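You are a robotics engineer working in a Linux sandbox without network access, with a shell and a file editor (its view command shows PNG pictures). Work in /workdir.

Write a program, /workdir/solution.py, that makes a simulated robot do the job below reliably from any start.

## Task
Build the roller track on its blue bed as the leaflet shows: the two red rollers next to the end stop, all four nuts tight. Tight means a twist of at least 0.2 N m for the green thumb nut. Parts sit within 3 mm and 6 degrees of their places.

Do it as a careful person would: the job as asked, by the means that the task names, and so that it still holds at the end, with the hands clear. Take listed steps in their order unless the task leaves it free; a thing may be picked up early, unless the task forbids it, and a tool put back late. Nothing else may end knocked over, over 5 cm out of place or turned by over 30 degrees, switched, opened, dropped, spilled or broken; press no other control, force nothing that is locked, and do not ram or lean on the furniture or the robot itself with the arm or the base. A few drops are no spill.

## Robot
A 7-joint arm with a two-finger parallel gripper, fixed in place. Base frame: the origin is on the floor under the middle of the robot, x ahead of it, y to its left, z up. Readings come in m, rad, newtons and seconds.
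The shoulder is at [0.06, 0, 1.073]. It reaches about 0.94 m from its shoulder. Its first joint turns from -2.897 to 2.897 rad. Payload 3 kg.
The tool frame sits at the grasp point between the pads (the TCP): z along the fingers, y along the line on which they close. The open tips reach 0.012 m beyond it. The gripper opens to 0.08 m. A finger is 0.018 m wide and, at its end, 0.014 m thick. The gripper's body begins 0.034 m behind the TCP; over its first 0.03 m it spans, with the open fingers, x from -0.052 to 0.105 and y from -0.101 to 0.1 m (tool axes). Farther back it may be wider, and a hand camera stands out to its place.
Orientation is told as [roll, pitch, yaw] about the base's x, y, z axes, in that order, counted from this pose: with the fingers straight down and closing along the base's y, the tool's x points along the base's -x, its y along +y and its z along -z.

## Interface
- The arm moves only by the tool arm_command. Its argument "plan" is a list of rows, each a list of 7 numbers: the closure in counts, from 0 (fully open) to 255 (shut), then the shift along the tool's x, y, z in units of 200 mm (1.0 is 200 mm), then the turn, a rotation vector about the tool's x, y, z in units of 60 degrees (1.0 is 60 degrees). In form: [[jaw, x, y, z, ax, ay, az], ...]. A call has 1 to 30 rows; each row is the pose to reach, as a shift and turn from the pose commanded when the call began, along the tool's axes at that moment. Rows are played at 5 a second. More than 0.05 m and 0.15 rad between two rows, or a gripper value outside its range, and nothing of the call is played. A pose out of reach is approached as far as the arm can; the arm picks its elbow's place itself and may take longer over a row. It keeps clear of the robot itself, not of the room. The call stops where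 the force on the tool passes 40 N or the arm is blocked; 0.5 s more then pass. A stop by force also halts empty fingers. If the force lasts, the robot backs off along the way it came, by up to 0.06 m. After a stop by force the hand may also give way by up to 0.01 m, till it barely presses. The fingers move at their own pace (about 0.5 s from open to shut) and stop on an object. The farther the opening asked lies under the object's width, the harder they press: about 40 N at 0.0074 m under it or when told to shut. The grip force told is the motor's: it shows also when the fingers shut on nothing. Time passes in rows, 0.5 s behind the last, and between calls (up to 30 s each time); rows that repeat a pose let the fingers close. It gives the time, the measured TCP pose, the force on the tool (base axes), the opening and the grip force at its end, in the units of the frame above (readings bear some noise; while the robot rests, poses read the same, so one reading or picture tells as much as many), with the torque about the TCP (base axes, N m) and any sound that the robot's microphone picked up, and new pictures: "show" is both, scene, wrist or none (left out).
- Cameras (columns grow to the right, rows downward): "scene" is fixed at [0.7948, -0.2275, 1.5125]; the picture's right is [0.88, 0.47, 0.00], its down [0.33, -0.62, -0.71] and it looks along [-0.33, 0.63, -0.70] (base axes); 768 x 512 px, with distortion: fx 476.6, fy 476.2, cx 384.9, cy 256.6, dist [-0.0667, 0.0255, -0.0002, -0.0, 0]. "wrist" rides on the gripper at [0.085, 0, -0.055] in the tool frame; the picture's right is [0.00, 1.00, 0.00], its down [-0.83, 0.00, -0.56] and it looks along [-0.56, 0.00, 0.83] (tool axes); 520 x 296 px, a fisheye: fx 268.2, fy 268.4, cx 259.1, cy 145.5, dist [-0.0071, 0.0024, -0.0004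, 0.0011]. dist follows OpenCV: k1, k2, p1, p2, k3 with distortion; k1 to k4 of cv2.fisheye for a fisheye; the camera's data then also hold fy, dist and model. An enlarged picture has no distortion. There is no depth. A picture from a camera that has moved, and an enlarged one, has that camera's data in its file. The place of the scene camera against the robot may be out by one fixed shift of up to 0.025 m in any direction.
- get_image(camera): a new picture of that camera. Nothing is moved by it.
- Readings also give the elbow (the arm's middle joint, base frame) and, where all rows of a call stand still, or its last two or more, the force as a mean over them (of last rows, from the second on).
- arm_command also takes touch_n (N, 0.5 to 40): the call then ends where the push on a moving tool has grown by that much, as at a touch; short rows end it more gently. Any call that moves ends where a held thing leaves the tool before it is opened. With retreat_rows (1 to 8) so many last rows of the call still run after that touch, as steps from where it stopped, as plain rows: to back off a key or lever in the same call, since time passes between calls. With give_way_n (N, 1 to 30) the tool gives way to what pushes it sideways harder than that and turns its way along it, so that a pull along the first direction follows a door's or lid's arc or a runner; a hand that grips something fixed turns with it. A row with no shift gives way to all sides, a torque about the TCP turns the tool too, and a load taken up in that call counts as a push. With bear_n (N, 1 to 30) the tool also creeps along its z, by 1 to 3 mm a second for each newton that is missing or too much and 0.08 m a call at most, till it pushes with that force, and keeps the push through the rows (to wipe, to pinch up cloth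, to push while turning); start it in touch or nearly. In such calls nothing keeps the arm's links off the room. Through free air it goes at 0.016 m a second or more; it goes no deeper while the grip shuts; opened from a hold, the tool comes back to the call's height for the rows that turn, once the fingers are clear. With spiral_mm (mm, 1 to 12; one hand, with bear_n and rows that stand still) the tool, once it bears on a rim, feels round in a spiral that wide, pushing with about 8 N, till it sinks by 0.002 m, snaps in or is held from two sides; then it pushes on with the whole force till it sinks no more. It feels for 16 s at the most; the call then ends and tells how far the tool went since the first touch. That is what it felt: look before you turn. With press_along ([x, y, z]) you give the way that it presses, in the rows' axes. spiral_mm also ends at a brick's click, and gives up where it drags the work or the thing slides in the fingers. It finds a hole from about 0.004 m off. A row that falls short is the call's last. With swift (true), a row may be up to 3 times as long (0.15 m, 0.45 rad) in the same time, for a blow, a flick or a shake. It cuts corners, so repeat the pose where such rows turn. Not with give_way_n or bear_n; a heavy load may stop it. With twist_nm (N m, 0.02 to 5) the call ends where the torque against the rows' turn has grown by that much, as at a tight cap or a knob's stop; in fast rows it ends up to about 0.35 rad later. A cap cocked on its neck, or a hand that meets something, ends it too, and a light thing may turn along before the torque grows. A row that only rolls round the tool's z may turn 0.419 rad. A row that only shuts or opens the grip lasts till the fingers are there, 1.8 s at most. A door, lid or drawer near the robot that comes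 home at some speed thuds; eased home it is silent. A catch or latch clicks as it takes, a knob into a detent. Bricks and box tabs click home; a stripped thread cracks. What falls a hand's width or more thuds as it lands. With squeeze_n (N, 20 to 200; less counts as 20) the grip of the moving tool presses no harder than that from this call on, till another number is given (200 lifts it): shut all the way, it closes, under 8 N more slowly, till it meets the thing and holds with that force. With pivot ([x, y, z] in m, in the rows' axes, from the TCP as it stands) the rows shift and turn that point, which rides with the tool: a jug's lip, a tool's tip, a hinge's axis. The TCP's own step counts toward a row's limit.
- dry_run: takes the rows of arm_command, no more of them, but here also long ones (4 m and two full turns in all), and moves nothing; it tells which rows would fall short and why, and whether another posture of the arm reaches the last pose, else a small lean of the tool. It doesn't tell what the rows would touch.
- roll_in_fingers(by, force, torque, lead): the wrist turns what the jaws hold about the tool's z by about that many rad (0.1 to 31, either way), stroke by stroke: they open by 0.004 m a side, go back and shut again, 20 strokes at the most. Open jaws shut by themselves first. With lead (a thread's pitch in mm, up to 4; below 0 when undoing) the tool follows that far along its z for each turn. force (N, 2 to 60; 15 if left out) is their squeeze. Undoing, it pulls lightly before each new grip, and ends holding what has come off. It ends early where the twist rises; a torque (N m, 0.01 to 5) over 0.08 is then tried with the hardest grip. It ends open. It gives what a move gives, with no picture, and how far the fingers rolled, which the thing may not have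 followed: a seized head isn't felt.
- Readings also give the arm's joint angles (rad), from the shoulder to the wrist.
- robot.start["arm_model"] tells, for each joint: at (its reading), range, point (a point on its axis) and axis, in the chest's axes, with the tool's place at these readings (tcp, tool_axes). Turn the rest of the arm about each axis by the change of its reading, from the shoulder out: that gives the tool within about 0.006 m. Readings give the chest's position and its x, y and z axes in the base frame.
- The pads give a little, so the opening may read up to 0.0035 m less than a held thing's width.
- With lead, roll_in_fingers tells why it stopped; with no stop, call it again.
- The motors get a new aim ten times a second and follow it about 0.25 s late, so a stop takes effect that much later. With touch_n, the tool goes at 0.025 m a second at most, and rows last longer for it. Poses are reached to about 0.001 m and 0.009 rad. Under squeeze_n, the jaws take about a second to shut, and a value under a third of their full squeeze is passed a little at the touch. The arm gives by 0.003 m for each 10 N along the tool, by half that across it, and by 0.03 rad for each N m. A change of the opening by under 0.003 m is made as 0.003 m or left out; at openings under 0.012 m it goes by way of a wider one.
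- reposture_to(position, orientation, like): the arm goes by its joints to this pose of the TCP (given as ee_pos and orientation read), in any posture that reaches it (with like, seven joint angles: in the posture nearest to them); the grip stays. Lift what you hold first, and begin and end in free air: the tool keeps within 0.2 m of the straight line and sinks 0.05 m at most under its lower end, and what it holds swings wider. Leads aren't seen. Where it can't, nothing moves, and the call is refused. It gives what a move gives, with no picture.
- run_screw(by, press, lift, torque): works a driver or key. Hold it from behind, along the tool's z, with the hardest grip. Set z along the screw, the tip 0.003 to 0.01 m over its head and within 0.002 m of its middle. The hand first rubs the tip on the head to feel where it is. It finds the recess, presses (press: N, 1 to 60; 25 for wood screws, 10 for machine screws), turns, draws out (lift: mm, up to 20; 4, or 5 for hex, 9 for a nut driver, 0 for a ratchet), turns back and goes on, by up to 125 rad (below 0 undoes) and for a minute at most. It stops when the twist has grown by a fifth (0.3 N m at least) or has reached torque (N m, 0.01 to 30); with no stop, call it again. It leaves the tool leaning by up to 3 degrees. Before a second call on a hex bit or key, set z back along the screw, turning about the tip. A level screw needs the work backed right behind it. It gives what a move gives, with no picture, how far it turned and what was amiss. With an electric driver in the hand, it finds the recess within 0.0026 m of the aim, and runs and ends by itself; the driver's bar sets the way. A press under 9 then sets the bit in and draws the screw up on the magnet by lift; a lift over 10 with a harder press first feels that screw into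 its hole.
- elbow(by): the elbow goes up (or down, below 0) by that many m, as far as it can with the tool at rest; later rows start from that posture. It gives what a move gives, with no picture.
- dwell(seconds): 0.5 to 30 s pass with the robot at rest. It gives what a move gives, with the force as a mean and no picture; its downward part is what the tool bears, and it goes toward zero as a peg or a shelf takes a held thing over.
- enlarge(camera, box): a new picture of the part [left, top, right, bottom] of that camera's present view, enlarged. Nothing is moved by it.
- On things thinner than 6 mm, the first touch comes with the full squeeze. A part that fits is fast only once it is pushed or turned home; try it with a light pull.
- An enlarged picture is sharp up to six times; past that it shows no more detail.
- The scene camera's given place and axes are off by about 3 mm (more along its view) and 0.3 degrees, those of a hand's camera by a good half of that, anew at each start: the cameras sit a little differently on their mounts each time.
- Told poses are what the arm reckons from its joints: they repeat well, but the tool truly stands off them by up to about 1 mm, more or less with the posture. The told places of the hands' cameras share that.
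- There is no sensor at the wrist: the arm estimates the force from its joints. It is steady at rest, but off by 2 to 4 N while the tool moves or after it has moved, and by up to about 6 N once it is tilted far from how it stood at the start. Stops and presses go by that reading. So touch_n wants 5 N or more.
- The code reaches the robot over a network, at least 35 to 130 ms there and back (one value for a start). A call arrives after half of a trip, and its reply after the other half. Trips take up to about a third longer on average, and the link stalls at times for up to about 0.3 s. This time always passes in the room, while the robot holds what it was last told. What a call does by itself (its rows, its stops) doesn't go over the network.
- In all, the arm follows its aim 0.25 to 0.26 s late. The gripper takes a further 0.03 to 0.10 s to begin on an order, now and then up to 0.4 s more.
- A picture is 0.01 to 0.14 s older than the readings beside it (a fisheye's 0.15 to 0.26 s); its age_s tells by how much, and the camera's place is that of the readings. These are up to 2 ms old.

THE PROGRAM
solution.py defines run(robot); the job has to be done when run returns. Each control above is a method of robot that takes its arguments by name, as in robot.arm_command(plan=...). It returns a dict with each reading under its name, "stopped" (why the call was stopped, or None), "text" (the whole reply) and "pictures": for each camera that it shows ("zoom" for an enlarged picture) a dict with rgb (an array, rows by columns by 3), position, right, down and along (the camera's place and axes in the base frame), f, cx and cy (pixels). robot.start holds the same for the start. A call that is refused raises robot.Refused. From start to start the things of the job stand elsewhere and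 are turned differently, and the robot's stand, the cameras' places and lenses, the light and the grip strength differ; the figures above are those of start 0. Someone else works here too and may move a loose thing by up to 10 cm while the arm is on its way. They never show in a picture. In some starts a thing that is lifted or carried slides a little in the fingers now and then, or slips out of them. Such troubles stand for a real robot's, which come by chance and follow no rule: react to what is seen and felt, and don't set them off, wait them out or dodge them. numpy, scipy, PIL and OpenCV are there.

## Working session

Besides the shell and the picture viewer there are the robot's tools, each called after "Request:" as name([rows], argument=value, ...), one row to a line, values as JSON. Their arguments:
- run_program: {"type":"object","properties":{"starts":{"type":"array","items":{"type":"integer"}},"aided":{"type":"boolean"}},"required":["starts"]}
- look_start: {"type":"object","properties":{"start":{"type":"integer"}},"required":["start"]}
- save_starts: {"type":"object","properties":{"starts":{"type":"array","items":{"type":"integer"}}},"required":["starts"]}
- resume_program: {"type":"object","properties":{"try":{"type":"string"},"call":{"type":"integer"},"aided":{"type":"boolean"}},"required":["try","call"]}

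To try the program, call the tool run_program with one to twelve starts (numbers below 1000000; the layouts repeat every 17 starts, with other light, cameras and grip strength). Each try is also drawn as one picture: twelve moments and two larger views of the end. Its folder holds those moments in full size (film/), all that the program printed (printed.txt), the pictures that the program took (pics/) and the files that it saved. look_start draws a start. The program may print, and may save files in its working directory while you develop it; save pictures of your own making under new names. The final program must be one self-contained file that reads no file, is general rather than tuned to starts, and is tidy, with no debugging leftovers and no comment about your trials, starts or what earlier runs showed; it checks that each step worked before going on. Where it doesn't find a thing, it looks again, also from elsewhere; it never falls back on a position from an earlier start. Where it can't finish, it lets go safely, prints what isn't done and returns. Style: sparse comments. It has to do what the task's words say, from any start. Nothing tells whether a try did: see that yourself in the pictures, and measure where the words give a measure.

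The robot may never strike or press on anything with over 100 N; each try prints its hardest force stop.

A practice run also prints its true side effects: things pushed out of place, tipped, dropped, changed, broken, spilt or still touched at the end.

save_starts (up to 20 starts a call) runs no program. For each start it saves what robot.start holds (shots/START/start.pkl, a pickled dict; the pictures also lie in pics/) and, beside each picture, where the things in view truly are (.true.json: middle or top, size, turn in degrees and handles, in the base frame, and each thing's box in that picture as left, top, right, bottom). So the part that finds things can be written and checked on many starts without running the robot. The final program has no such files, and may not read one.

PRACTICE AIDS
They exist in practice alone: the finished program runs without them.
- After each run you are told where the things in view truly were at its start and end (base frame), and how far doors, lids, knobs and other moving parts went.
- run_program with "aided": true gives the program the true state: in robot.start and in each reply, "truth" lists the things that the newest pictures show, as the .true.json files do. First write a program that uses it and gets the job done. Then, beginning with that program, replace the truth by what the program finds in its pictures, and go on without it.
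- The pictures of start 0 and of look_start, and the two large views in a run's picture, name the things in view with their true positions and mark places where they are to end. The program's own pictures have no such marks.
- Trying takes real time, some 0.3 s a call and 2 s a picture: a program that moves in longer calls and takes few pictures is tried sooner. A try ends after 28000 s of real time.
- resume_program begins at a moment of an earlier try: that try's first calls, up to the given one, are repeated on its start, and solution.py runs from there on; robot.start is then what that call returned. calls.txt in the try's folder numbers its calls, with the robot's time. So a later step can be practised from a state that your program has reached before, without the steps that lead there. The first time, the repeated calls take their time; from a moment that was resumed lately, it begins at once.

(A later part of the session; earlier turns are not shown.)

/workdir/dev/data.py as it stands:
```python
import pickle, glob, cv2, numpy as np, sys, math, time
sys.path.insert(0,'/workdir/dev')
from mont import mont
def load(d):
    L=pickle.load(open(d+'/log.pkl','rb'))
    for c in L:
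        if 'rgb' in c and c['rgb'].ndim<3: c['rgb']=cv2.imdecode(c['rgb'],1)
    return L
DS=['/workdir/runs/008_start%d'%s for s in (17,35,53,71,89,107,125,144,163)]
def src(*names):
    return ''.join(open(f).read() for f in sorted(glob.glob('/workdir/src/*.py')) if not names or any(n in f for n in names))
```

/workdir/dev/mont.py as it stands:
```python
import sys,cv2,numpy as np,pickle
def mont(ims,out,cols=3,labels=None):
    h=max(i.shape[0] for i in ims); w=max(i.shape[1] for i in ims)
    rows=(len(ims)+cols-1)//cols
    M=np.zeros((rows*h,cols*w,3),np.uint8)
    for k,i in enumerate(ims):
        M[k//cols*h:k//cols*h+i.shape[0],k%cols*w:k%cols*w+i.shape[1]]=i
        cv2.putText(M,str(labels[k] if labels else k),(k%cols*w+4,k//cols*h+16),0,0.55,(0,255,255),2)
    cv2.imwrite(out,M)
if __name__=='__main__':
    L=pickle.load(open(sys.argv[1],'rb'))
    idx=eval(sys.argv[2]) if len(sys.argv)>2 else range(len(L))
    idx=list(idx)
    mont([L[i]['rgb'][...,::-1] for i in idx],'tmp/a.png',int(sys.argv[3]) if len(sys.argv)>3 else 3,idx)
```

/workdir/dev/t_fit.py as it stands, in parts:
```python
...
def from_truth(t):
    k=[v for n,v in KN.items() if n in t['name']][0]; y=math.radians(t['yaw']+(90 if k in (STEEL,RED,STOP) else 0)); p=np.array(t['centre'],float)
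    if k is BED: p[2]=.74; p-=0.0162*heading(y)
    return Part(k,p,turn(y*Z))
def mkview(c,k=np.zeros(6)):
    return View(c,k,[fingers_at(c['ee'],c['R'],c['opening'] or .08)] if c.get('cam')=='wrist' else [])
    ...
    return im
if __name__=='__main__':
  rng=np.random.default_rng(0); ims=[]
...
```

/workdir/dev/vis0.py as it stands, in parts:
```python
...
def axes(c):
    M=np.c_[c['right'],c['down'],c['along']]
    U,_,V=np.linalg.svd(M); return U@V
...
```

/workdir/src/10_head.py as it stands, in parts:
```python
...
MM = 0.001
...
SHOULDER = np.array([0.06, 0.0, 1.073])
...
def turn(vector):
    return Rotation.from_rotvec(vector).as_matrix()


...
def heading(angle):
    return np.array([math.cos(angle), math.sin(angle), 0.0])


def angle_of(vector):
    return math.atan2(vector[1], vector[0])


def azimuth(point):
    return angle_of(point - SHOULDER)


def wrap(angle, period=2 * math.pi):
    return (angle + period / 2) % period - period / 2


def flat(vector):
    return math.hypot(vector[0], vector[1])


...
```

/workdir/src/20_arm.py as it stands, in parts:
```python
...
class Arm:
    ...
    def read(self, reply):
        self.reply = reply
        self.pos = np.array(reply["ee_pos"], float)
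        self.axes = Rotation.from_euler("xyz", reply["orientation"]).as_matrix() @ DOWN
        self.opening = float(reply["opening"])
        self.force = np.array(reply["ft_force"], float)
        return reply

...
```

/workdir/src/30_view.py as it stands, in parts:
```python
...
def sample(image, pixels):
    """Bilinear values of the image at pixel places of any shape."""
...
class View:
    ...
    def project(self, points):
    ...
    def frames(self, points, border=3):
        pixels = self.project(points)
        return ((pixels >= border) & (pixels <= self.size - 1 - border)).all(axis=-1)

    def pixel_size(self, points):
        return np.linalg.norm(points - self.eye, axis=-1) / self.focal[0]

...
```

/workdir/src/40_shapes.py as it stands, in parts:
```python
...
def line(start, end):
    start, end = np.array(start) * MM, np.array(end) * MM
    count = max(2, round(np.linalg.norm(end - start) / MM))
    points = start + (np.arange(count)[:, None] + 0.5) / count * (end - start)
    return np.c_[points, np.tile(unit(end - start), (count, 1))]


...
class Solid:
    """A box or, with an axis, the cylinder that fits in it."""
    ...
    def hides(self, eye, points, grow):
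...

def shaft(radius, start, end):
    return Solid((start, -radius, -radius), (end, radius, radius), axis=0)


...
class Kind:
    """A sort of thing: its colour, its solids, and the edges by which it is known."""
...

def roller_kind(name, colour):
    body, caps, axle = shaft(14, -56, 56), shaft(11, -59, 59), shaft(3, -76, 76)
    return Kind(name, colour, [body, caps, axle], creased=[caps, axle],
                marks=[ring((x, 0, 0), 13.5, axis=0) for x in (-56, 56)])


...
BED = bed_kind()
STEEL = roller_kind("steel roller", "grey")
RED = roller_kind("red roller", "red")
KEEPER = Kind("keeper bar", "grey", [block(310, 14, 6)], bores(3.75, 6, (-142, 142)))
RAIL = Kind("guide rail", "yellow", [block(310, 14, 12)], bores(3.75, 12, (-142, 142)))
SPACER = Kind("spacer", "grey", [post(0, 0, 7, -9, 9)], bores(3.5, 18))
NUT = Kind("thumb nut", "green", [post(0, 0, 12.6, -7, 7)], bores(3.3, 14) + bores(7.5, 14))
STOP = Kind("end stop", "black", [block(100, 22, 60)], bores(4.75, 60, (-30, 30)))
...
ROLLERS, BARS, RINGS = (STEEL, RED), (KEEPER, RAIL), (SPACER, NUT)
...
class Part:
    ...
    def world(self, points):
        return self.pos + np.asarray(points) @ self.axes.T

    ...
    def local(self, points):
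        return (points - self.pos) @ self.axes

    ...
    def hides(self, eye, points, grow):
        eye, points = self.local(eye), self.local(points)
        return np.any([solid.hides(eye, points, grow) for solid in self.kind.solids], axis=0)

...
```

View /workdir/start0/pics/000_scene.png

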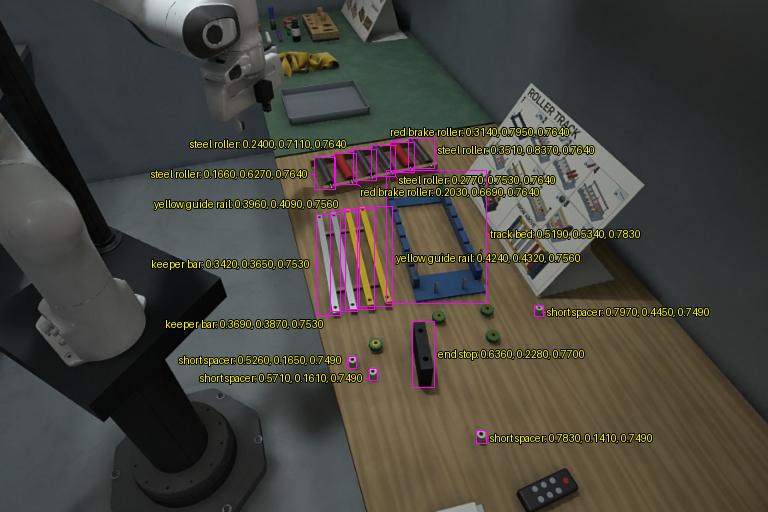

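```bash
cd /workdir && cat dev/e5.py dev/lib0.py | head -120; python3 - <<'E'
exec(open('/workdir/dev/data.py').read())
L=load(DS[3])
for i,c in enumerate(L): print(i,c.get('tag'),c.get('cam'),c['rgb'].shape if 'rgb' in c else None,np.round(c['ee'],3) if 'ee' in c else None)
for t in L[0]['truth']: print(t)
mont([c['rgb'][...,::-1] for c in L if c.get('tag')=='survey'],'tmp/a.png',3)
E
```

```text
def run(robot):
    a=Arm(robot)
    a.pic('scene'); a.log[-1]['tag']='scene'
    def T(name,i=0):
        t=truth(robot,name)[i]; y=math.radians(t['yaw']); return np.array(t['centre']),y,np.array([math.cos(y),math.sin(y),0])
    def az(p): return math.atan2(p[1],p[0]-0.06)
    def near(y,p): return az(p)+(y-az(p)+1.0)%math.pi-1.0
    def view(X,yaw,h,dx,half,tag):
        R=rot(yaw); a.go(X+[0,0,h]-dx*R[:,0],R,hold=2)
        if half: zoom(a,X,half)
        else: a.pic()
        a.log[-1]['tag']=tag; a.log[-1]['X']=X
    c,y,u=T('bed'); az0=az(c)
    for r,angs in ((0.40,(45,15,-15,-45)),(0.62,(-55,-30,-5,20,45))):
        for d in angs:
            t=az0+math.radians(d); a.go([0.06+r*math.cos(t),r*math.sin(t),1.03],rot(t),hold=1); a.pic(); a.log[-1]['tag']='survey'
    for name,i in (('steel',0),('red',1),('steel',3)):
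        c,y,u=T(name,i); yy=near(y+math.pi/2,c)
        view(c,yy,0.14,0.0,125,name)
        if i==0: view(c,yy,0.075,0.0,125,name+'low')
        a.go(a.p*[1,1,0]+[0,0,0.92])
    c,y,u=T('bed'); view(c*[1,1,0]+[0,0,0.76],near(y+math.pi/2,c),0.17,0.0,0,'bed')
    for name,i in (('keeper',0),('rail',1)):
        c,y,u=T(name,i); yy=near(y+math.pi/2,c)
        view(c,yy,0.17,0.04,0,name)
        view(c+0.142*u,yy,0.11,0.05,60,name+'end')
    c,y,u=T('stop'); a.go(c+[0,0,0.17],rot(az(c))); view(c+[0,0,0.03],az(c),0.11,0.02,110,'stop')
    for i in (0,1):
        c,y,u=T('spacer',i); c=c+[0,0,0.009]; a.go(c+[0,0,0.14],rot(az(c))); view(c,az(c),0.14,0.0,110,'spacer')
        view(c,az(c),0.075,0.0,60,'spacerlow'); a.go(c+[0,0,0.14])
    for l in a.log: l['rgb']=cv2.imencode('.png',l['rgb'])[1]
    a.log[0]['truth']=robot.start['truth']
    a.save()
import math, pickle
import numpy as np, cv2
from scipy.spatial.transform import Rotation as Rot, Slerp
R0=np.diag([-1.,1.,-1.])
def rot(yaw,pitch=0.,roll=0.):
    return Rot.from_euler('z',yaw).as_matrix()@Rot.from_euler('xy',[roll,pitch]).as_matrix()@R0
class Arm:
    def __init__(s,robot):
        s.r=robot; s.jaw=0; s.log=[]; s.take(robot.start)
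    def take(s,rep):
        s.rep=rep
        if 'ee_pos' in rep:
            s.p=np.array(rep['ee_pos']); s.R=Rot.from_euler('xyz',rep['orientation']).as_matrix()@R0
        return rep
    def row(s,p,R,jaw):
        return [jaw,*(s.R.T@(p-s.p)/0.2),*(Rot.from_matrix(s.R.T@R).as_rotvec()/(math.pi/3))]
    def go(s,p,R=None,opening=None,step=0.045,hold=0,**kw):
        p=np.array(p,float); R=s.R if R is None else R
        if opening is not None: s.jaw=float(np.clip(255*(1-opening/0.08),0,255))
        rv=Rot.from_matrix(s.R.T@R).as_rotvec()
        n=max(1,math.ceil(max(np.linalg.norm(p-s.p)/step,np.linalg.norm(rv)/0.14)))
        rows=[s.row(s.p+(p-s.p)*k/n,s.R@Rot.from_rotvec(rv*k/n).as_matrix(),s.jaw) for k in range(1,n+1)]
        rows+= [rows[-1]]*hold
        rep=s.take(s.r.arm_command(plan=[[float(v) for v in r] for r in rows],**kw))
        e=s.p-p; er=Rot.from_matrix(s.R@R.T).as_rotvec()
        say('go',np.round(p,4),'err mm',np.round(e*1e3,1),'mrad',np.round(er*1e3,1),'F',rep['ft_force'],'T',rep['ft_torque'],'op',rep['opening'],rep['grip_force'],rep['stopped'],'t',rep['time'])
        return rep
    def pic(s,cam='wrist',box=None):
        r=s.r.get_image(camera=cam) if box is None else s.r.enlarge(camera=cam,box=[int(b) for b in box])
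        p=r['pictures'][cam if box is None else 'zoom']
        s.log.append(dict(p,ee=s.p.copy(),R=s.R.copy(),cam=cam,box=box,q=s.rep.get('joint angles'),opening=s.rep.get('opening')))
        s.last=r
        return p
    def save(s):
        pickle.dump(s.log,open('log.pkl','wb'))
def proj(c,X):
    X=np.atleast_2d(X)-c['position']
    x,y,z=X@c['right'],X@c['down'],X@c['along']
    a,b=x/z,y/z
    if c.get('model')=='fisheye':
        r=np.hypot(x,y); t=np.arctan2(r,z); k=c['dist']
        td=t*(1+k[0]*t**2+k[1]*t**4+k[2]*t**6+k[3]*t**8)
        a,b=x*td/np.maximum(r,1e-9),y*td/np.maximum(r,1e-9)
    elif c.get('model')=='radial':
        k=c['dist']; r2=a*a+b*b; g=1+k[0]*r2+k[1]*r2**2+k[4]*r2**3
        a,b=a*g+2*k[2]*a*b+k[3]*(r2+2*a*a),b*g+k[2]*(r2+2*b*b)+2*k[3]*a*b
    return np.c_[c['f']*a+c['cx'],c.get('fy',c['f'])*b+c['cy']]
def truth(robot,name):
    return [t for t in robot.start['truth']['things'] if name in t['name']] if isinstance(robot.start['truth'],dict) else [t for t in robot.start['truth'] if name in t['name']]

LOG=open('log.txt','w')
def say(*a): print(*a,file=LOG,flush=True)
def zoom(a,X,half,cam='wrist'):
    c=dict(a.r.start['pictures'][cam])
    if cam=='wrist':
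        R0_=Rot.from_euler('xyz',a.r.start['orientation']).as_matrix()@R0
        T=a.R@R0_.T
        c['position']=a.p+T@(c['position']-np.array(a.r.start['ee_pos']))
        for k in ('right','down','along'): c[k]=T@c[k]
    u,v=proj(c,X)[0]; H,W=c['rgb'].shape[:2]
    u=np.clip(u,half,W-half); v=np.clip(v,half,H-half)
    p=a.pic(cam,[u-half,v-half,u+half,v+half]); a.log[-1]['X']=np.array(X)
    return p
0 scene scene (512, 768, 3) [0.182 0.525 1.002]
1 survey wrist (296, 520, 3) [0.002 0.395 1.03 ]
2 survey wrist (296, 520, 3) [0.209 0.372 1.03 ]
3 survey wrist (296, 520, 3) [0.374 0.248 1.03 ]
4 survey wrist (296, 520, 3) [0.456 0.057 1.031]
5 survey wrist (296, 520, 3) [ 0.68  -0.019  1.028]
6 survey wrist (296, 520, 3) [0.631 0.244 1.031]
7 survey wrist (296, 520, 3) [0.472 0.463 1.03 ]
8 survey wrist (296, 520, 3) [0.239 0.593 1.031]
9 survey wrist (296, 520, 3) [-0.029  0.614  1.03 ]
10 steel wrist (520, 520, 3) [0.1   0.651 0.904]
11 steellow wrist (520, 520, 3) [0.099 0.65  0.84 ]
12 red wrist (520, 520, 3) [0.232 0.787 0.906]
13 steel wrist (520, 520, 3) [0.216 0.771 0.904]
14 bed wrist (296, 520, 3) [0.434 0.502 0.93 ]
15 keeper wrist (296, 520, 3) [0.295 0.367 0.923]
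16 keeperend wrist (520, 520, 3) [0.401 0.273 0.863]
17 rail wrist (296, 520, 3) [0.191 0.641 0.915]
18 railend wrist (520, 520, 3) [0.292 0.74  0.856]
19 stop wrist (520, 520, 3) [0.631 0.18  0.909]
20 spacer wrist (520, 520, 3) [0.443 0.153 0.898]
21 spacerlow wrist (520, 520, 3) [0.444 0.151 0.832]
22 spacer wrist (520, 520, 3) [0.564 0.549 0.899]
23 spacerlow wrist (520, 520, 3) [0.564 0.548 0.833]
{'name': 'track bed', 'centre': [0.435, 0.502, 0.783], 'size': [0.343, 0.15, 0.087], 'yaw': -44.0, 'tilt': 0, 'foot_top_z': [0.74, 0.827]}
{'name': 'steel roller', 'centre': [0.099, 0.65, 0.764], 'size': [0.028, 0.028, 0.152], 'yaw': -134.0, 'tilt': 90, 'foot_top_z': [0.747, 0.78]}
{'name': 'steel roller', 'centre': [0.294, 0.851, 0.764], 'size': [0.028, 0.028, 0.152], 'yaw': -134.0, 'tilt': 90, 'foot_top_z': [0.747, 0.78]}
{'name': 'steel roller', 'centre': [0.177, 0.731, 0.764], 'size': [0.028, 0.028, 0.152], 'yaw': -134.0, 'tilt': 90, 'foot_top_z': [0.747, 0.78]}
{'name': 'steel roller', 'centre': [0.216, 0.771, 0.764], 'size': [0.028, 0.028, 0.152], 'yaw': -134.0, 'tilt': 90, 'foot_top_z': [0.747, 0.78]}
{'name': 'red brake roller', 'centre': [0.138, 0.69, 0.764], 'size': [0.028, 0.028, 0.152], 'yaw': -134.0, 'tilt': 90, 'foot_top_z': [0.747, 0.78]}
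{'name': 'red brake roller', 'centre': [0.255, 0.811, 0.764], 'size': [0.028, 0.028, 0.152], 'yaw': -134.0, 'tilt': 90, 'foot_top_z': [0.747, 0.78]}
{'name': 'keeper bar', 'centre': [0.266, 0.34, 0.753], 'size': [0.31, 0.014, 0.006], 'yaw': -46.0, 'tilt': 0, 'foot_top_z': [0.75, 0.756]}
{'name': 'yellow guide rail', 'centre': [0.316, 0.389, 0.756], 'size': [0.31, 0.014, 0.012], 'yaw': -46.0, 'tilt': 0, 'foot_top_z': [0.75, 0.762]}
{'name': 'keeper bar', 'centre': [0.291, 0.364, 0.753], 'size': [0.31, 0.014, 0.006], 'yaw': -46.0, 'tilt': 0, 'foot_top_z': [0.75, 0.756]}
{'name': 'yellow guide rail', 'centre': [0.217, 0.61, 0.746], 'size': [0.31, 0.014, 0.012], 'yaw': 41.0, 'tilt': 0, 'foot_top_z': [0.74, 0.752]}
{'name': 'short spacer', 'centre': [0.443, 0.152, 0.749], 'size': [0.014, 0.014, 0.018], 'yaw': -6.0, 'tilt': 0, 'foot_top_z': [0.74, 0.758]}
{'name': 'short spacer', 'centre': [0.564, 0.549, 0.749], 'size': [0.014, 0.014, 0.018], 'yaw': 66.0, 'tilt': 0, 'foot_top_z': [0.74, 0.758]}
{'name': 'short spacer', 'centre': [0.56, 0.329, 0.749], 'size': [0.014, 0.014, 0.018], 'yaw': -154.0, 'tilt': 0, 'foot_top_z': [0.74, 0.758]}
{'name': 'short spacer', 'centre': [0.48, 0.126, 0.749], 'size': [0.014, 0.014, 0.018], 'yaw': 20.0, 'tilt': 0, 'foot_top_z': [0.74, 0.758]}
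{'name': 'end stop', 'centre': [0.612, 0.175, 0.77], 'size': [0.022, 0.1, 0.06], 'yaw': -144.0, 'tilt': 0, 'foot_top_z': [0.74, 0.8]}
```

View /workdir/tmp/a.png

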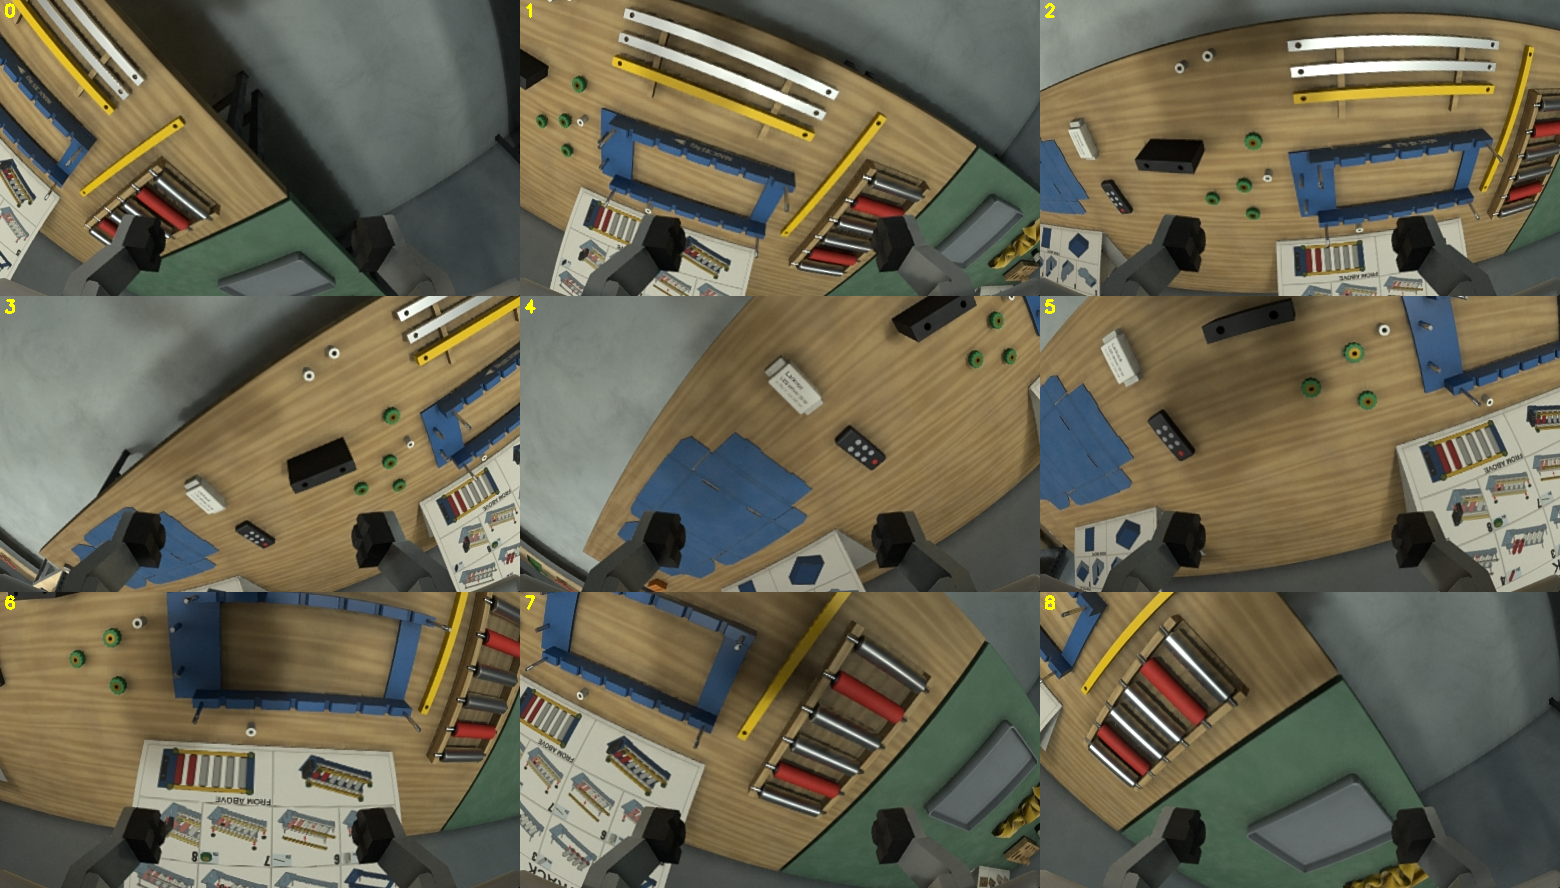

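```bash
cd /workdir && python3 - <<'E'
exec(open('/workdir/dev/data.py').read())
ims=[]
for d in (DS[1],DS[3]):
    L=load(d)
    ims+=[c['rgb'][...,::-1] for c in L if c.get('tag') in('steel','steellow','red')][:3]
mont(ims,'tmp/a.png',3)
E
```

```text
(no output)
```

View /workdir/tmp/a.png

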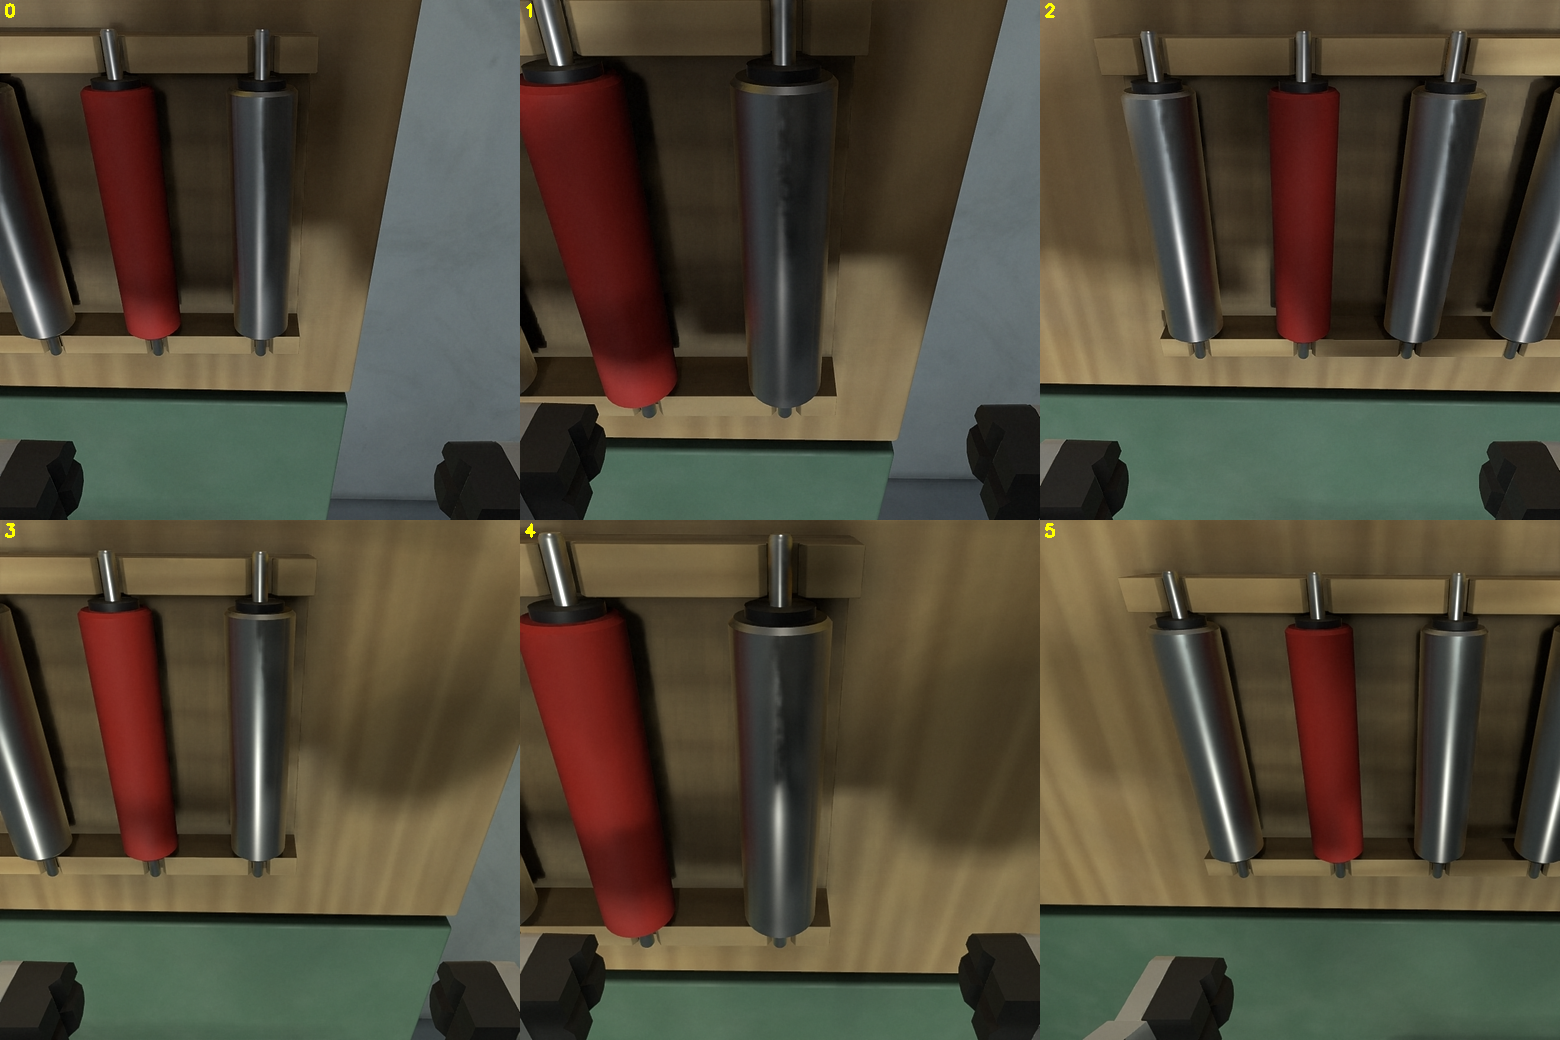

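```bash
cd /workdir && cat > dev/t_roll.py <<'E'
exec(open('/workdir/dev/t_fit.py').read().split("if __name__")[0])
ims=[]
for d in (DS[3],DS[1]):
  L=load(d); P=[from_truth(t) for t in L[0]['truth']]
  for tag,k in (('steellow',STEEL),('red',RED)):
    c=[c for c in L if c.get('tag')==tag][0]; v=mkview(c)
    p=min([p for p in P if p.kind is k],key=lambda p:np.linalg.norm(p.pos-c['X']))
    if (v.eye-p.pos)@p.axes[:,0]<0: p=Part(k,p.pos,turn(math.pi*Z)@p.axes)
    s=10
    xs,ys=np.meshgrid(np.arange(85*s,40*s,-1)/s,np.arange(-20*s,20*s)/s,indexing='ij')
    im=sample(v.rgb,v.project(p.world(np.dstack([xs,ys,0*xs])*MM)))[...,::-1]
    im=np.ascontiguousarray(np.clip(im*1.8,0,255).astype(np.uint8))
    for x in range(45,85,5): cv2.line(im,(0,(85-x)*s),(40,(85-x)*s),(0,255,255),1); cv2.putText(im,str(x),(0,(85-x)*s-2),0,.4,(0,255,255))
    for y in range(-15,16,5): cv2.line(im,((y+20)*s,450),((y+20)*s,420),(0,255,255),1)
    ims.append(im); print(p.local(v.eye)*1e3)
mont(ims,'tmp/a.png',4)
E
python3 dev/t_roll.py
```

```text
[ 85.51   0.28 131.2 ]
[ 85.15 -32.18 197.2 ]
[ 84.08  -0.69 129.5 ]
[ 84.43  -0.63 194.6 ]
```

View /workdir/tmp/a.png

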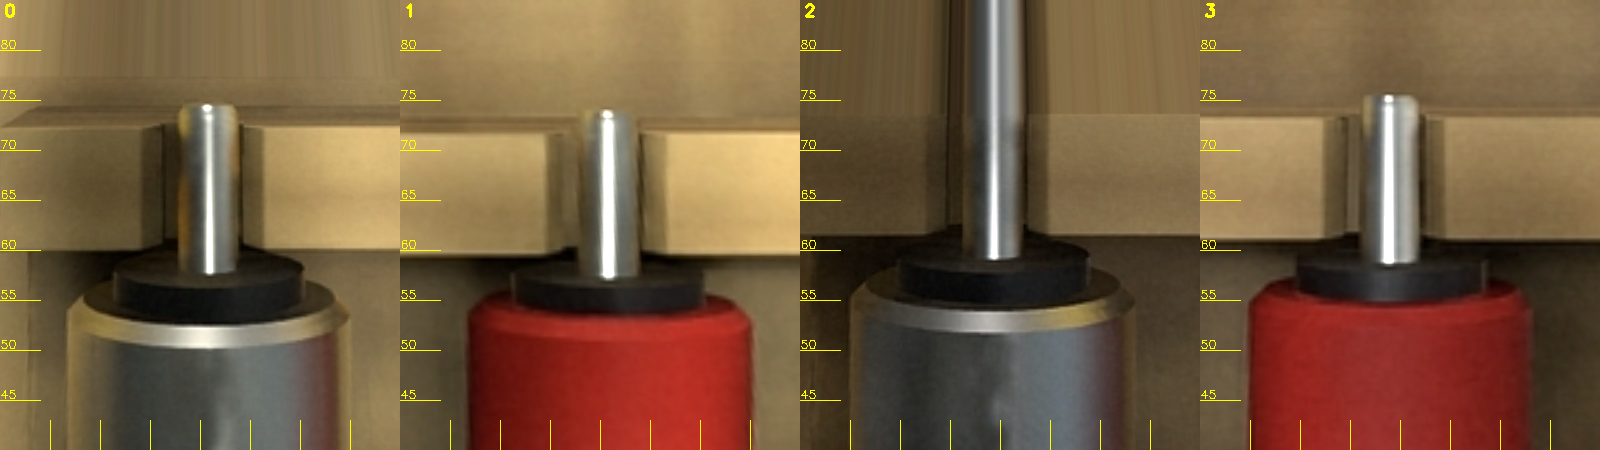

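```bash
cd /workdir && python3 - <<'E'
import re
s=open('src/40_shapes.py').read()
old=s[s.index('def roller_kind'):s.index('SLOTS = ')]
new='''def roller_kind(name, colour):
    return Kind(name, colour, [shaft(14, 55), shaft(12.5, 56.5), shaft(9.5, 59.7), shaft(3, 76)])


'''
s=s.replace(old,new)
s=s.replace('''def shaft(radius, start, end):
    return Solid((start, -radius, -radius), (end, radius, radius), axis=0)''','''def shaft(radius, reach):
    return Solid((-reach, -radius, -radius), (reach, radius, radius), axis=0)''')
open('src/40_shapes.py','w').write(s)
E
python3 dev/t_fit.py | cut -c1-150
python3 - <<'E'
import pickle,numpy as np
for i in range(17):
    s=pickle.load(open(f'/workdir/shots/{i}/start.pkl','rb'))
    print(i,s['chest position'],np.round(s['arm_model']['joints'][0]['point'] if 'joints' in s['arm_model'] else 0,3) if i==0 else '',np.round(s['ee_pos'],2),s['orientation'],np.round(s['pictures']['scene']['position'],2))
print(s.keys(), str(s['arm_model'])[:600])
E
```

```text
t17 steel[ 2.6 -0.7]s0.5q0.61 steellow[ 2.8 -0.6]s0.0q0.72 red[ 2.5 -1. ]s0.0q0.78 steel[ 2.5 -0.5]s0.0q0.78 bed[-1.4 -1.3]s0.1q0.75 keeperend[-1. -1.
t35 steel[-0.7 -1.4]s0.0q0.72 steellow[-0.5 -0.9]s0.0q0.73 red[-1.1 -0.6]s0.1q0.75 steel[-1.2 -0.8]s0.7q0.72 bed[-2.  0.3]s0.0q0.86 keeperend[-1.4 0.8
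t53 steel[ 0.5 -1.7]s0.4q0.68 steellow[ 0.8 -1.4]s0.0q0.69 red[ 0.6 -1.2]s0.1q0.77 steel[ 1.1 -0.8]s0.0q0.69 bed[-0.3 -1.9]s0.0q0.83 keeperend[-0.8 -1
t71 steel[-0.2 1.6]s0.0q0.67 steellow[-0.1 1.4]s0.0q0.67 red[-0.6 1.9]s0.0q0.73 steel[-0.1 1.4]s0.0q0.74 bed[1.3 1.5]s0.0q0.82 keeperend[1.9 1.4]s0.0q
t89 steel[0.6 0.1]s0.1q0.65 steellow[-0.1 -0.5]s0.0q0.75 red[ 0.2 -1.2]s0.0q0.86 steel[ 0.7 -0.7]s0.0q0.84 bed[-1.4 -1. ]s0.0q0.85 keeperend[-0.2 -1.1
107 steel[-1.3 -0.2]s0.0q0.59 steellow[-0.8 -0.3]s0.0q0.67 red[-1.6 0.5]s0.0q0.76 steel[-1.  0.3]s0.0q0.74 bed[-0.5 2.6]s0.0q0.85 keeperend[-1.  2.4]s
125 steel[ 1.2 -0.9]s0.0q0.72 steellow[ 0.9 -0.8]s0.0q0.71 red[ 0.8 -0.4]s0.0q0.81 steel[ 1.5 -0.6]s0.0q0.70 bed[ 0. -2.8]s0.0q0.82 keeperend[ 0.4 -2.
144 steel[-0.4 -0.4]s0.0q0.61 steellow[-0.8 -0.4]s0.0q0.58 red[-0.5 0.7]s0.0q0.73 steel[-0.8 0.6]s0.2q0.65 bed[ 0.2 -1.6]s0.0q0.83 keeperend[ 0.2 -0.6
163 steel[ 1.7 -1.9]s1.6q0.70 steellow[ 1.9 -1.5]s0.0q0.67 red[ 2.6 -1.8]s0.1q0.74 steel[ 2.3 -1.3]s1.4q0.74 bed[ 0.2 -3.1]s0.0q0.83 keeperend[-0.5 -1
0 [0.0, -0.0001, 1.073] 0 [0.12 0.46 1.  ] [0.0, 0.0, 0.0] [ 0.79 -0.23  1.51]
1 [0.0, 0.0001, 1.0732]  [0.36 0.33 1.05] [0.0, -0.002, 0.002] [-0.34  0.56  1.41]
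2 [0.0002, 0.0001, 1.0731]  [0.2  0.51 1.04] [0.0, 0.0, 0.0] [ 0.7  -0.62  1.44]
3 [0.0002, 0.0, 1.0731]  [0.27 0.46 1.08] [0.0, 0.0, 0.0] [ 0.54 -0.28  1.51]
4 [-0.0001, -0.0, 1.0732]  [ 0.52 -0.02  1.  ] [0.0, 0.0, 0.005] [0.26 0.69 1.42]
5 [-0.0, -0.0, 1.0729]  [0.15 0.39 1.02] [0.0, 0.0, 0.0] [ 0.73 -0.36  1.37]
6 [-0.0, -0.0001, 1.0728]  [0.43 0.22 1.02] [0.0, 0.0, 0.0] [-0.19  0.77  1.47]
7 [0.0001, -0.0001, 1.0732]  [-0.02  0.41  0.99] [0.0, 0.0, -0.001] [ 0.54 -0.33  1.39]
8 [0.0001, -0.0001, 1.0729]  [0.4  0.16 1.06] [0.0, 0.0, 0.0] [ 0.73 -0.54  1.38]
9 [-0.0001, 0.0001, 1.0731]  [0.2  0.4  1.03] [0.0, 0.0, 0.0] [ 0.65 -0.4   1.47]
10 [0.0001, 0.0001, 1.073]  [0.43 0.19 1.02] [0.0, 0.0, 0.002] [-0.43  0.66  1.87]
11 [-0.0002, -0.0001, 1.0731]  [0.09 0.42 1.07] [0.002, 0.0, 0.0] [ 0.64 -0.31  1.52]
12 [0.0001, 0.0001, 1.0729]  [ 0.39 -0.01  1.09] [0.0, 0.0, 0.0] [-0.47  0.64  1.92]
13 [-0.0001, -0.0, 1.0729]  [0.42 0.23 1.05] [0.0, 0.0, 0.002] [-0.45  0.63  1.36]
14 [0.0, 0.0001, 1.0729]  [0.37 0.16 1.02] [0.0, 0.0, 0.0] [0.13 0.36 1.78]
15 [-0.0001, -0.0002, 1.073]  [0.3  0.45 1.04] [0.0, 0.0, 0.0] [ 0.49 -0.39  1.57]
16 [0.0001, 0.0, 1.073]  [0.04 0.49 1.07] [0.0, 0.0, 0.0] [ 0.45 -0.14  1.57]
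dict_keys(['stopped', 'text', 'time', 'ee_pos', 'orientation', 'ft_force', 'ft_torque', 'opening', 'grip_force', 'joint angles', 'elbow', 'chest position', 'chest axes', 'pictures', 'arm_model']) {'at': [1.02224, -0.19146, 0.56461, 2.24624, 0.11676, 1.06046, 1.52105], 'range': [[-2.86234, 2.86234], [-1.72788, 1.72788], [-2.86234, 2.86234], [0.10472, 3.03687], [-2.86234, 2.86234], [-0.57596, 3.12414], [-3.64774, 2.07694]], 'point': [[0.06, 0.0, 0.0], [0.06, 0.0, 0.0], [0.0287, -0.0513, 0.3102], [0.0267, 0.0301, 0.3235], [0.0356, 0.4052, 0.2074], [0.0356, 0.4052, 0.2074], [0.04, 0.4931, 0.1005]], 'axis': [[0.0, 0.0, 1.0], [-0.8533, 0.5214, 0.0], [-0.0992, -0.1623, 0.9817], [-0.9948, -0.0077, -0.1018], [0.0432, 0.8716, -0.4884], [-0.9988, 0.0495, -0.0001], [0.0001, 0.0001, -1.0]], 'slides
```

```bash
cd /workdir && python3 - <<'E'
import pickle,numpy as np,json,glob,math
for i in range(17):
    s=pickle.load(open(f'/workdir/shots/{i}/start.pkl','rb'))
    T=[]
    for f in glob.glob(f'shots/{i}/pics/*scene.true.json'):
        T=json.load(open(f)); T=T['things'] if isinstance(T,dict) else T
    az=lambda p: math.degrees(math.atan2(p[1],p[0]-.06))
    C=lambda t:t.get('centre') or t.get('top')
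    b=[t for t in T if 'bed' in t['name']][0]
    a=[az(C(t))-az(C(b)) for t in T]; r=[math.hypot(C(t)[0]-.06,C(t)[1]) for t in T]
    print(i,'start az %.0f r %.2f'%(az(s['ee_pos']),math.hypot(s['ee_pos'][0]-.06,s['ee_pos'][1])),'bed az %.0f r %.2f yaw-az %.0f'%(az(C(b)),math.hypot(C(b)[0]-.06,C(b)[1]),b['yaw']-az(C(b))),'span %.0f %.0f r %.2f %.2f'%(min(a),max(a),min(r),max(r)),len(T))
E
```

```text
0 start az 83 r 0.46 bed az 49 r 0.70 yaw-az -101 span -38 31 r 0.46 0.89 16
1 start az 47 r 0.44 bed az 52 r 0.69 yaw-az -94 span -43 32 r 0.48 0.84 16
2 start az 75 r 0.53 bed az 34 r 0.64 yaw-az -77 span -45 31 r 0.42 0.84 16
3 start az 66 r 0.50 bed az 53 r 0.63 yaw-az -97 span -37 33 r 0.40 0.88 16
4 start az -3 r 0.46 bed az 7 r 0.74 yaw-az -109 span -37 31 r 0.48 0.86 16
5 start az 78 r 0.40 bed az 45 r 0.67 yaw-az -90 span -41 35 r 0.46 0.85 16
6 start az 30 r 0.43 bed az 47 r 0.73 yaw-az -88 span -32 30 r 0.50 0.87 16
7 start az 101 r 0.42 bed az 58 r 0.64 yaw-az -102 span -38 38 r 0.42 0.81 16
8 start az 26 r 0.38 bed az 41 r 0.62 yaw-az -87 span -43 34 r 0.40 0.78 16
9 start az 70 r 0.43 bed az 46 r 0.65 yaw-az -88 span -37 32 r 0.41 0.82 16
10 start az 28 r 0.42 bed az 49 r 0.58 yaw-az -94 span -49 34 r 0.35 0.79 16
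11 start az 86 r 0.42 bed az 46 r 0.70 yaw-az -84 span -43 34 r 0.46 0.85 16
12 start az -1 r 0.33 bed az 53 r 0.57 yaw-az -92 span -56 34 r 0.32 0.84 16
13 start az 33 r 0.43 bed az 57 r 0.61 yaw-az 84 span -41 37 r 0.38 0.80 16
14 start az 28 r 0.35 bed az 42 r 0.62 yaw-az -89 span -41 38 r 0.39 0.84 16
15 start az 61 r 0.51 bed az 47 r 0.59 yaw-az -86 span -43 34 r 0.36 0.84 16
16 start az 92 r 0.49 bed az 55 r 0.67 yaw-az -98 span -35 33 r 0.42 0.86 16
```

```bash
cd /workdir && cat > src/55_chart.py <<'E'


# ---------------------------------------------------------------- finding things by their colour

WOOD = np.array([4.7, 0.17, -0.37])
HUES = {"wood": (0.0, 0.0), "grey": (-0.17, 0.30), "red": (0.8, 0.23), "yellow": (0.02, -0.85),
        "blue": (-0.48, 0.65), "green": (-0.6, 0.0)}
COLOURS = [*HUES, "black"]


def wood_tone(views):
    tones = np.vstack([view.tones(1.0)[::4, ::4].reshape(-1, 3) for view in views])
    tone = WOOD
    for width in (0.2, 0.14, 0.1):
        alike = np.linalg.norm(tones[:, 1:] - tone[1:], axis=1) < width
        tone = np.median(tones[alike], axis=0) if alike.any() else tone
    return tone


def colour_labels(view, wood):
    tones = view.tones(0.7) - wood
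    labels = np.argmin([np.linalg.norm(tones[..., 1:] - hue, axis=2) for hue in HUES.values()], axis=0)
    labels[(tones[..., 0] < -1.2) & (labels < 2)] = COLOURS.index("black")
    return labels


def resting_poses(kind):
    """How a loose thing may lie: the height of its middle over the bench, and its axes."""
    level, rolled, tipped = np.eye(3), turn(math.pi / 2 * X), turn(math.pi / 2 * Y)
    if kind is BED:
        return [(0.0, level)]
    if kind in ROLLERS:
        return [(RACK_AXIS, level)]
    if kind in BARS:
        return [(STICK_HEIGHT + kind.half[2], level)]
    return [(kind.half[2], level)]


class Chart:
    """The views' colours laid onto level planes over the bench."""

    def __init__(self, views, centre, span, cell=2 * MM):
        self.views, self.cell = views, cell
        self.wood = wood_tone(views)
        self.labels = [colour_labels(view, self.wood) for view in views]
        steps = np.arange(-span, span, cell)
        self.places = centre + np.dstack([*np.meshgrid(steps, steps), np.zeros((len(steps),) * 2)])

    def layer(self, colour, height, known=()):
        """For each place the share of the views that show the colour there."""
        points = (self.places + height * Z).reshape(-1, 3)
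        total, weights = np.zeros(len(points)), np.full(len(points), 1e-9)
        for view, labels in zip(self.views, self.labels):
            seen = np.flatnonzero(view.frames(points))
            for part in (*view.fingers, *known):
                seen = seen[~part.hides(view.eye, points[seen], 2.5 * MM)]
            weight = (MM / view.pixel_size(points[seen])) ** 3
            total[seen] += weight * sample(np.float32(labels == COLOURS.index(colour)), view.project(points[seen]))
            weights[seen] += weight
        return np.float32(total / weights).reshape(self.places.shape[:2])

    def stencil(self, footprint):
        """Rewards the colour on the footprint and punishes it in a band around."""
        half = math.ceil((np.abs(footprint).max() + 12 * MM) / self.cell)
        outside = np.ones((2 * half + 1,) * 2, np.uint8)
        outside[tuple(np.round(footprint[:, ::-1] / self.cell + half).astype(int).T)] = 0
        distance = cv2.distanceTransform(cv2.morphologyEx(outside, cv2.MORPH_OPEN, np.ones((2, 2))), cv2.DIST_L2, 3) * self.cell
        inside, band = distance == 0, (distance > 3.5 * MM) & (distance < 10.5 * MM)
        return np.float32(inside / inside.sum() - band / band.sum())

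    def candidates(self, kind, height, axes, known=(), count=8, least=0.25):
        """The best matches of the kind's footprint, each with its score."""
        skin = kind.skin @ axes.T
        layer = self.layer(kind.colour, height + skin[:, 2].max() * (0.25 if kind is BED else 0.7), known)
        reach = np.abs(skin[:, :2]).max()
        period = 2 * math.pi if kind is BED else math.pi
        upright_ring = kind in RINGS and axes[2, 2] > 0.9
        yaws = [0.0] if upright_ring else np.arange(0, period, min(0.4, 2.5 * self.cell / reach) * (2 if kind is BED else 1))
        best, best_yaw = np.zeros_like(layer), np.zeros_like(layer)
        for yaw in yaws:
            score = cv2.filter2D(layer, -1, self.stencil((skin @ turn(yaw * Z).T)[:, :2]), borderType=cv2.BORDER_CONSTANT)
            best_yaw[score > best] = yaw
            best = np.maximum(best, score)
        found = []
        while len(found) < count and best.max() > least:
            peak = np.unravel_index(best.argmax(), best.shape)
            part = Part(kind, self.places[peak] + height * Z, turn(float(best_yaw[peak]) * Z) @ axes)
            found.append((part, float(best[peak])))
            extent = np.abs(skin[:, :2]).max(axis=0) * [1.6, 1] + 9 * MM
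            best[(np.abs((self.places - part.pos) @ turn(float(best_yaw[peak]) * Z))[..., :2] < extent).all(axis=2)] = 0
        return found
E
sed -i 's/^SLOTS = /RACK_AXIS, STICK_HEIGHT = 24 * MM, 10 * MM\nSLOTS = /' src/40_shapes.py
cat > dev/t_det.py <<'E'
exec(open('/workdir/dev/t_fit.py').read().split("if __name__")[0])
PAL=np.array([(60,90,120),(255,255,255),(0,0,255),(0,255,255),(255,80,0),(0,255,0),(0,0,0)],np.uint8)
for di in map(int,sys.argv[1:]):
    d=DS[di]; L=load(d); P=[from_truth(t) for t in L[0]['truth']]
    V=[mkview(c) for c in L if c.get('tag')=='survey']
    t=time.time(); sc=Chart([mkview(L[0])],SHOULDER*[1,1,0]+.74*Z,.9,4*MM); cs=sc.candidates(BED,0,np.eye(3),count=3,least=.05)
    print(d[-3:],'scene',[(round(s,2),int(flat(p.pos-P[0].pos)*1e3)) for p,s in cs],f'{time.time()-t:.1f}s')
    ch=Chart(V,SHOULDER*[1,1,0]+.74*Z+.5*heading(azimuth(P[0].pos)),.62); known=[]
    for k in (BED,RED,STEEL,KEEPER,RAIL,STOP,NUT,SPACER):
        t=time.time(); out=[]
        for h,ax in resting_poses(k):
            for p,s in ch.candidates(k,h,ax,known,count=2 if k is BED else 7,least=.15):
                T=[q for q in P if q.kind is k]
                e=min([flat(q.pos-p.pos) for q in T]+[1])
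                out.append(f'{s:.2f}'+(f'[{e*1e3:.0f}]' if e<.03 else 'x'))
                if k is BED and not known: known=[p]; out.append('yaw%.0f'%np.degrees(wrap(angle_of(p.axes[:,0])-angle_of(P[0].axes[:,0]))))
        print('  ',k.name,' '.join(out),f'{time.time()-t:.1f}s')
    mont([PAL[l] for l in ch.labels],'/workdir/tmp/a.png',3)
E
python3 dev/t_det.py 0 3
```

```text
t17 scene [(0.68, 8), (0.34, 311), (0.21, 311)] 1.0s
   bed 0.51[5] yaw0 0.30x 4.6s
   red roller 0.76[11] 0.69[13] 0.25x 0.23x 0.20x 0.20x 0.18x 4.6s
   steel roller 0.80[11] 0.73[15] 0.73[11] 0.69[9] 0.56x 0.54x 0.50x 4.7s
   keeper bar 0.97[5] 0.96[7] 0.54x 0.52x 0.52x 0.51x 0.51x 6.0s
   guide rail 0.77[8] 0.77[8] 0.26[11] 0.17x 0.17x 0.16x 5.9s
   end stop 0.45x 0.44x 0.41[23] 0.38x 0.31x 0.27x 0.26x 4.3s
   thumb nut 0.69x 0.69x 0.68x 0.61x 0.57x 0.56x 0.53x 3.8s
   spacer 0.91[7] 0.87[7] 0.87[7] 0.82[6] 0.77x 0.74x 0.74x 3.8s
t71 scene [(0.51, 20), (0.32, 304), (0.22, 65)] 0.9s
   bed 0.55[3] yaw-2 0.32x 5.0s
   red roller 0.78[5] 0.69[5] 0.23[29] 0.22x 0.20x 0.20x 0.19x 3.9s
   steel roller 0.80[5] 0.76[6] 0.75[4] 0.71[4] 0.55x 0.53x 0.49x 4.3s
   keeper bar 0.95[1] 0.95[0] 0.58x 0.57x 0.54x 0.52x 0.52x 6.1s
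   guide rail 0.91[3] 0.62[9] 0.22x 0.22x 0.20x 0.17x 0.17x 6.1s
   end stop 0.45x 0.31x 0.29x 0.28x 0.27[25] 0.25[25] 0.22x 4.5s
   thumb nut 0.71x 0.68x 0.68x 0.65x 0.64x 0.45x 0.45x 3.9s
   spacer 0.96[2] 0.93[3] 0.93[1] 0.82[1] 0.74x 0.74x 0.73x 3.8s
```

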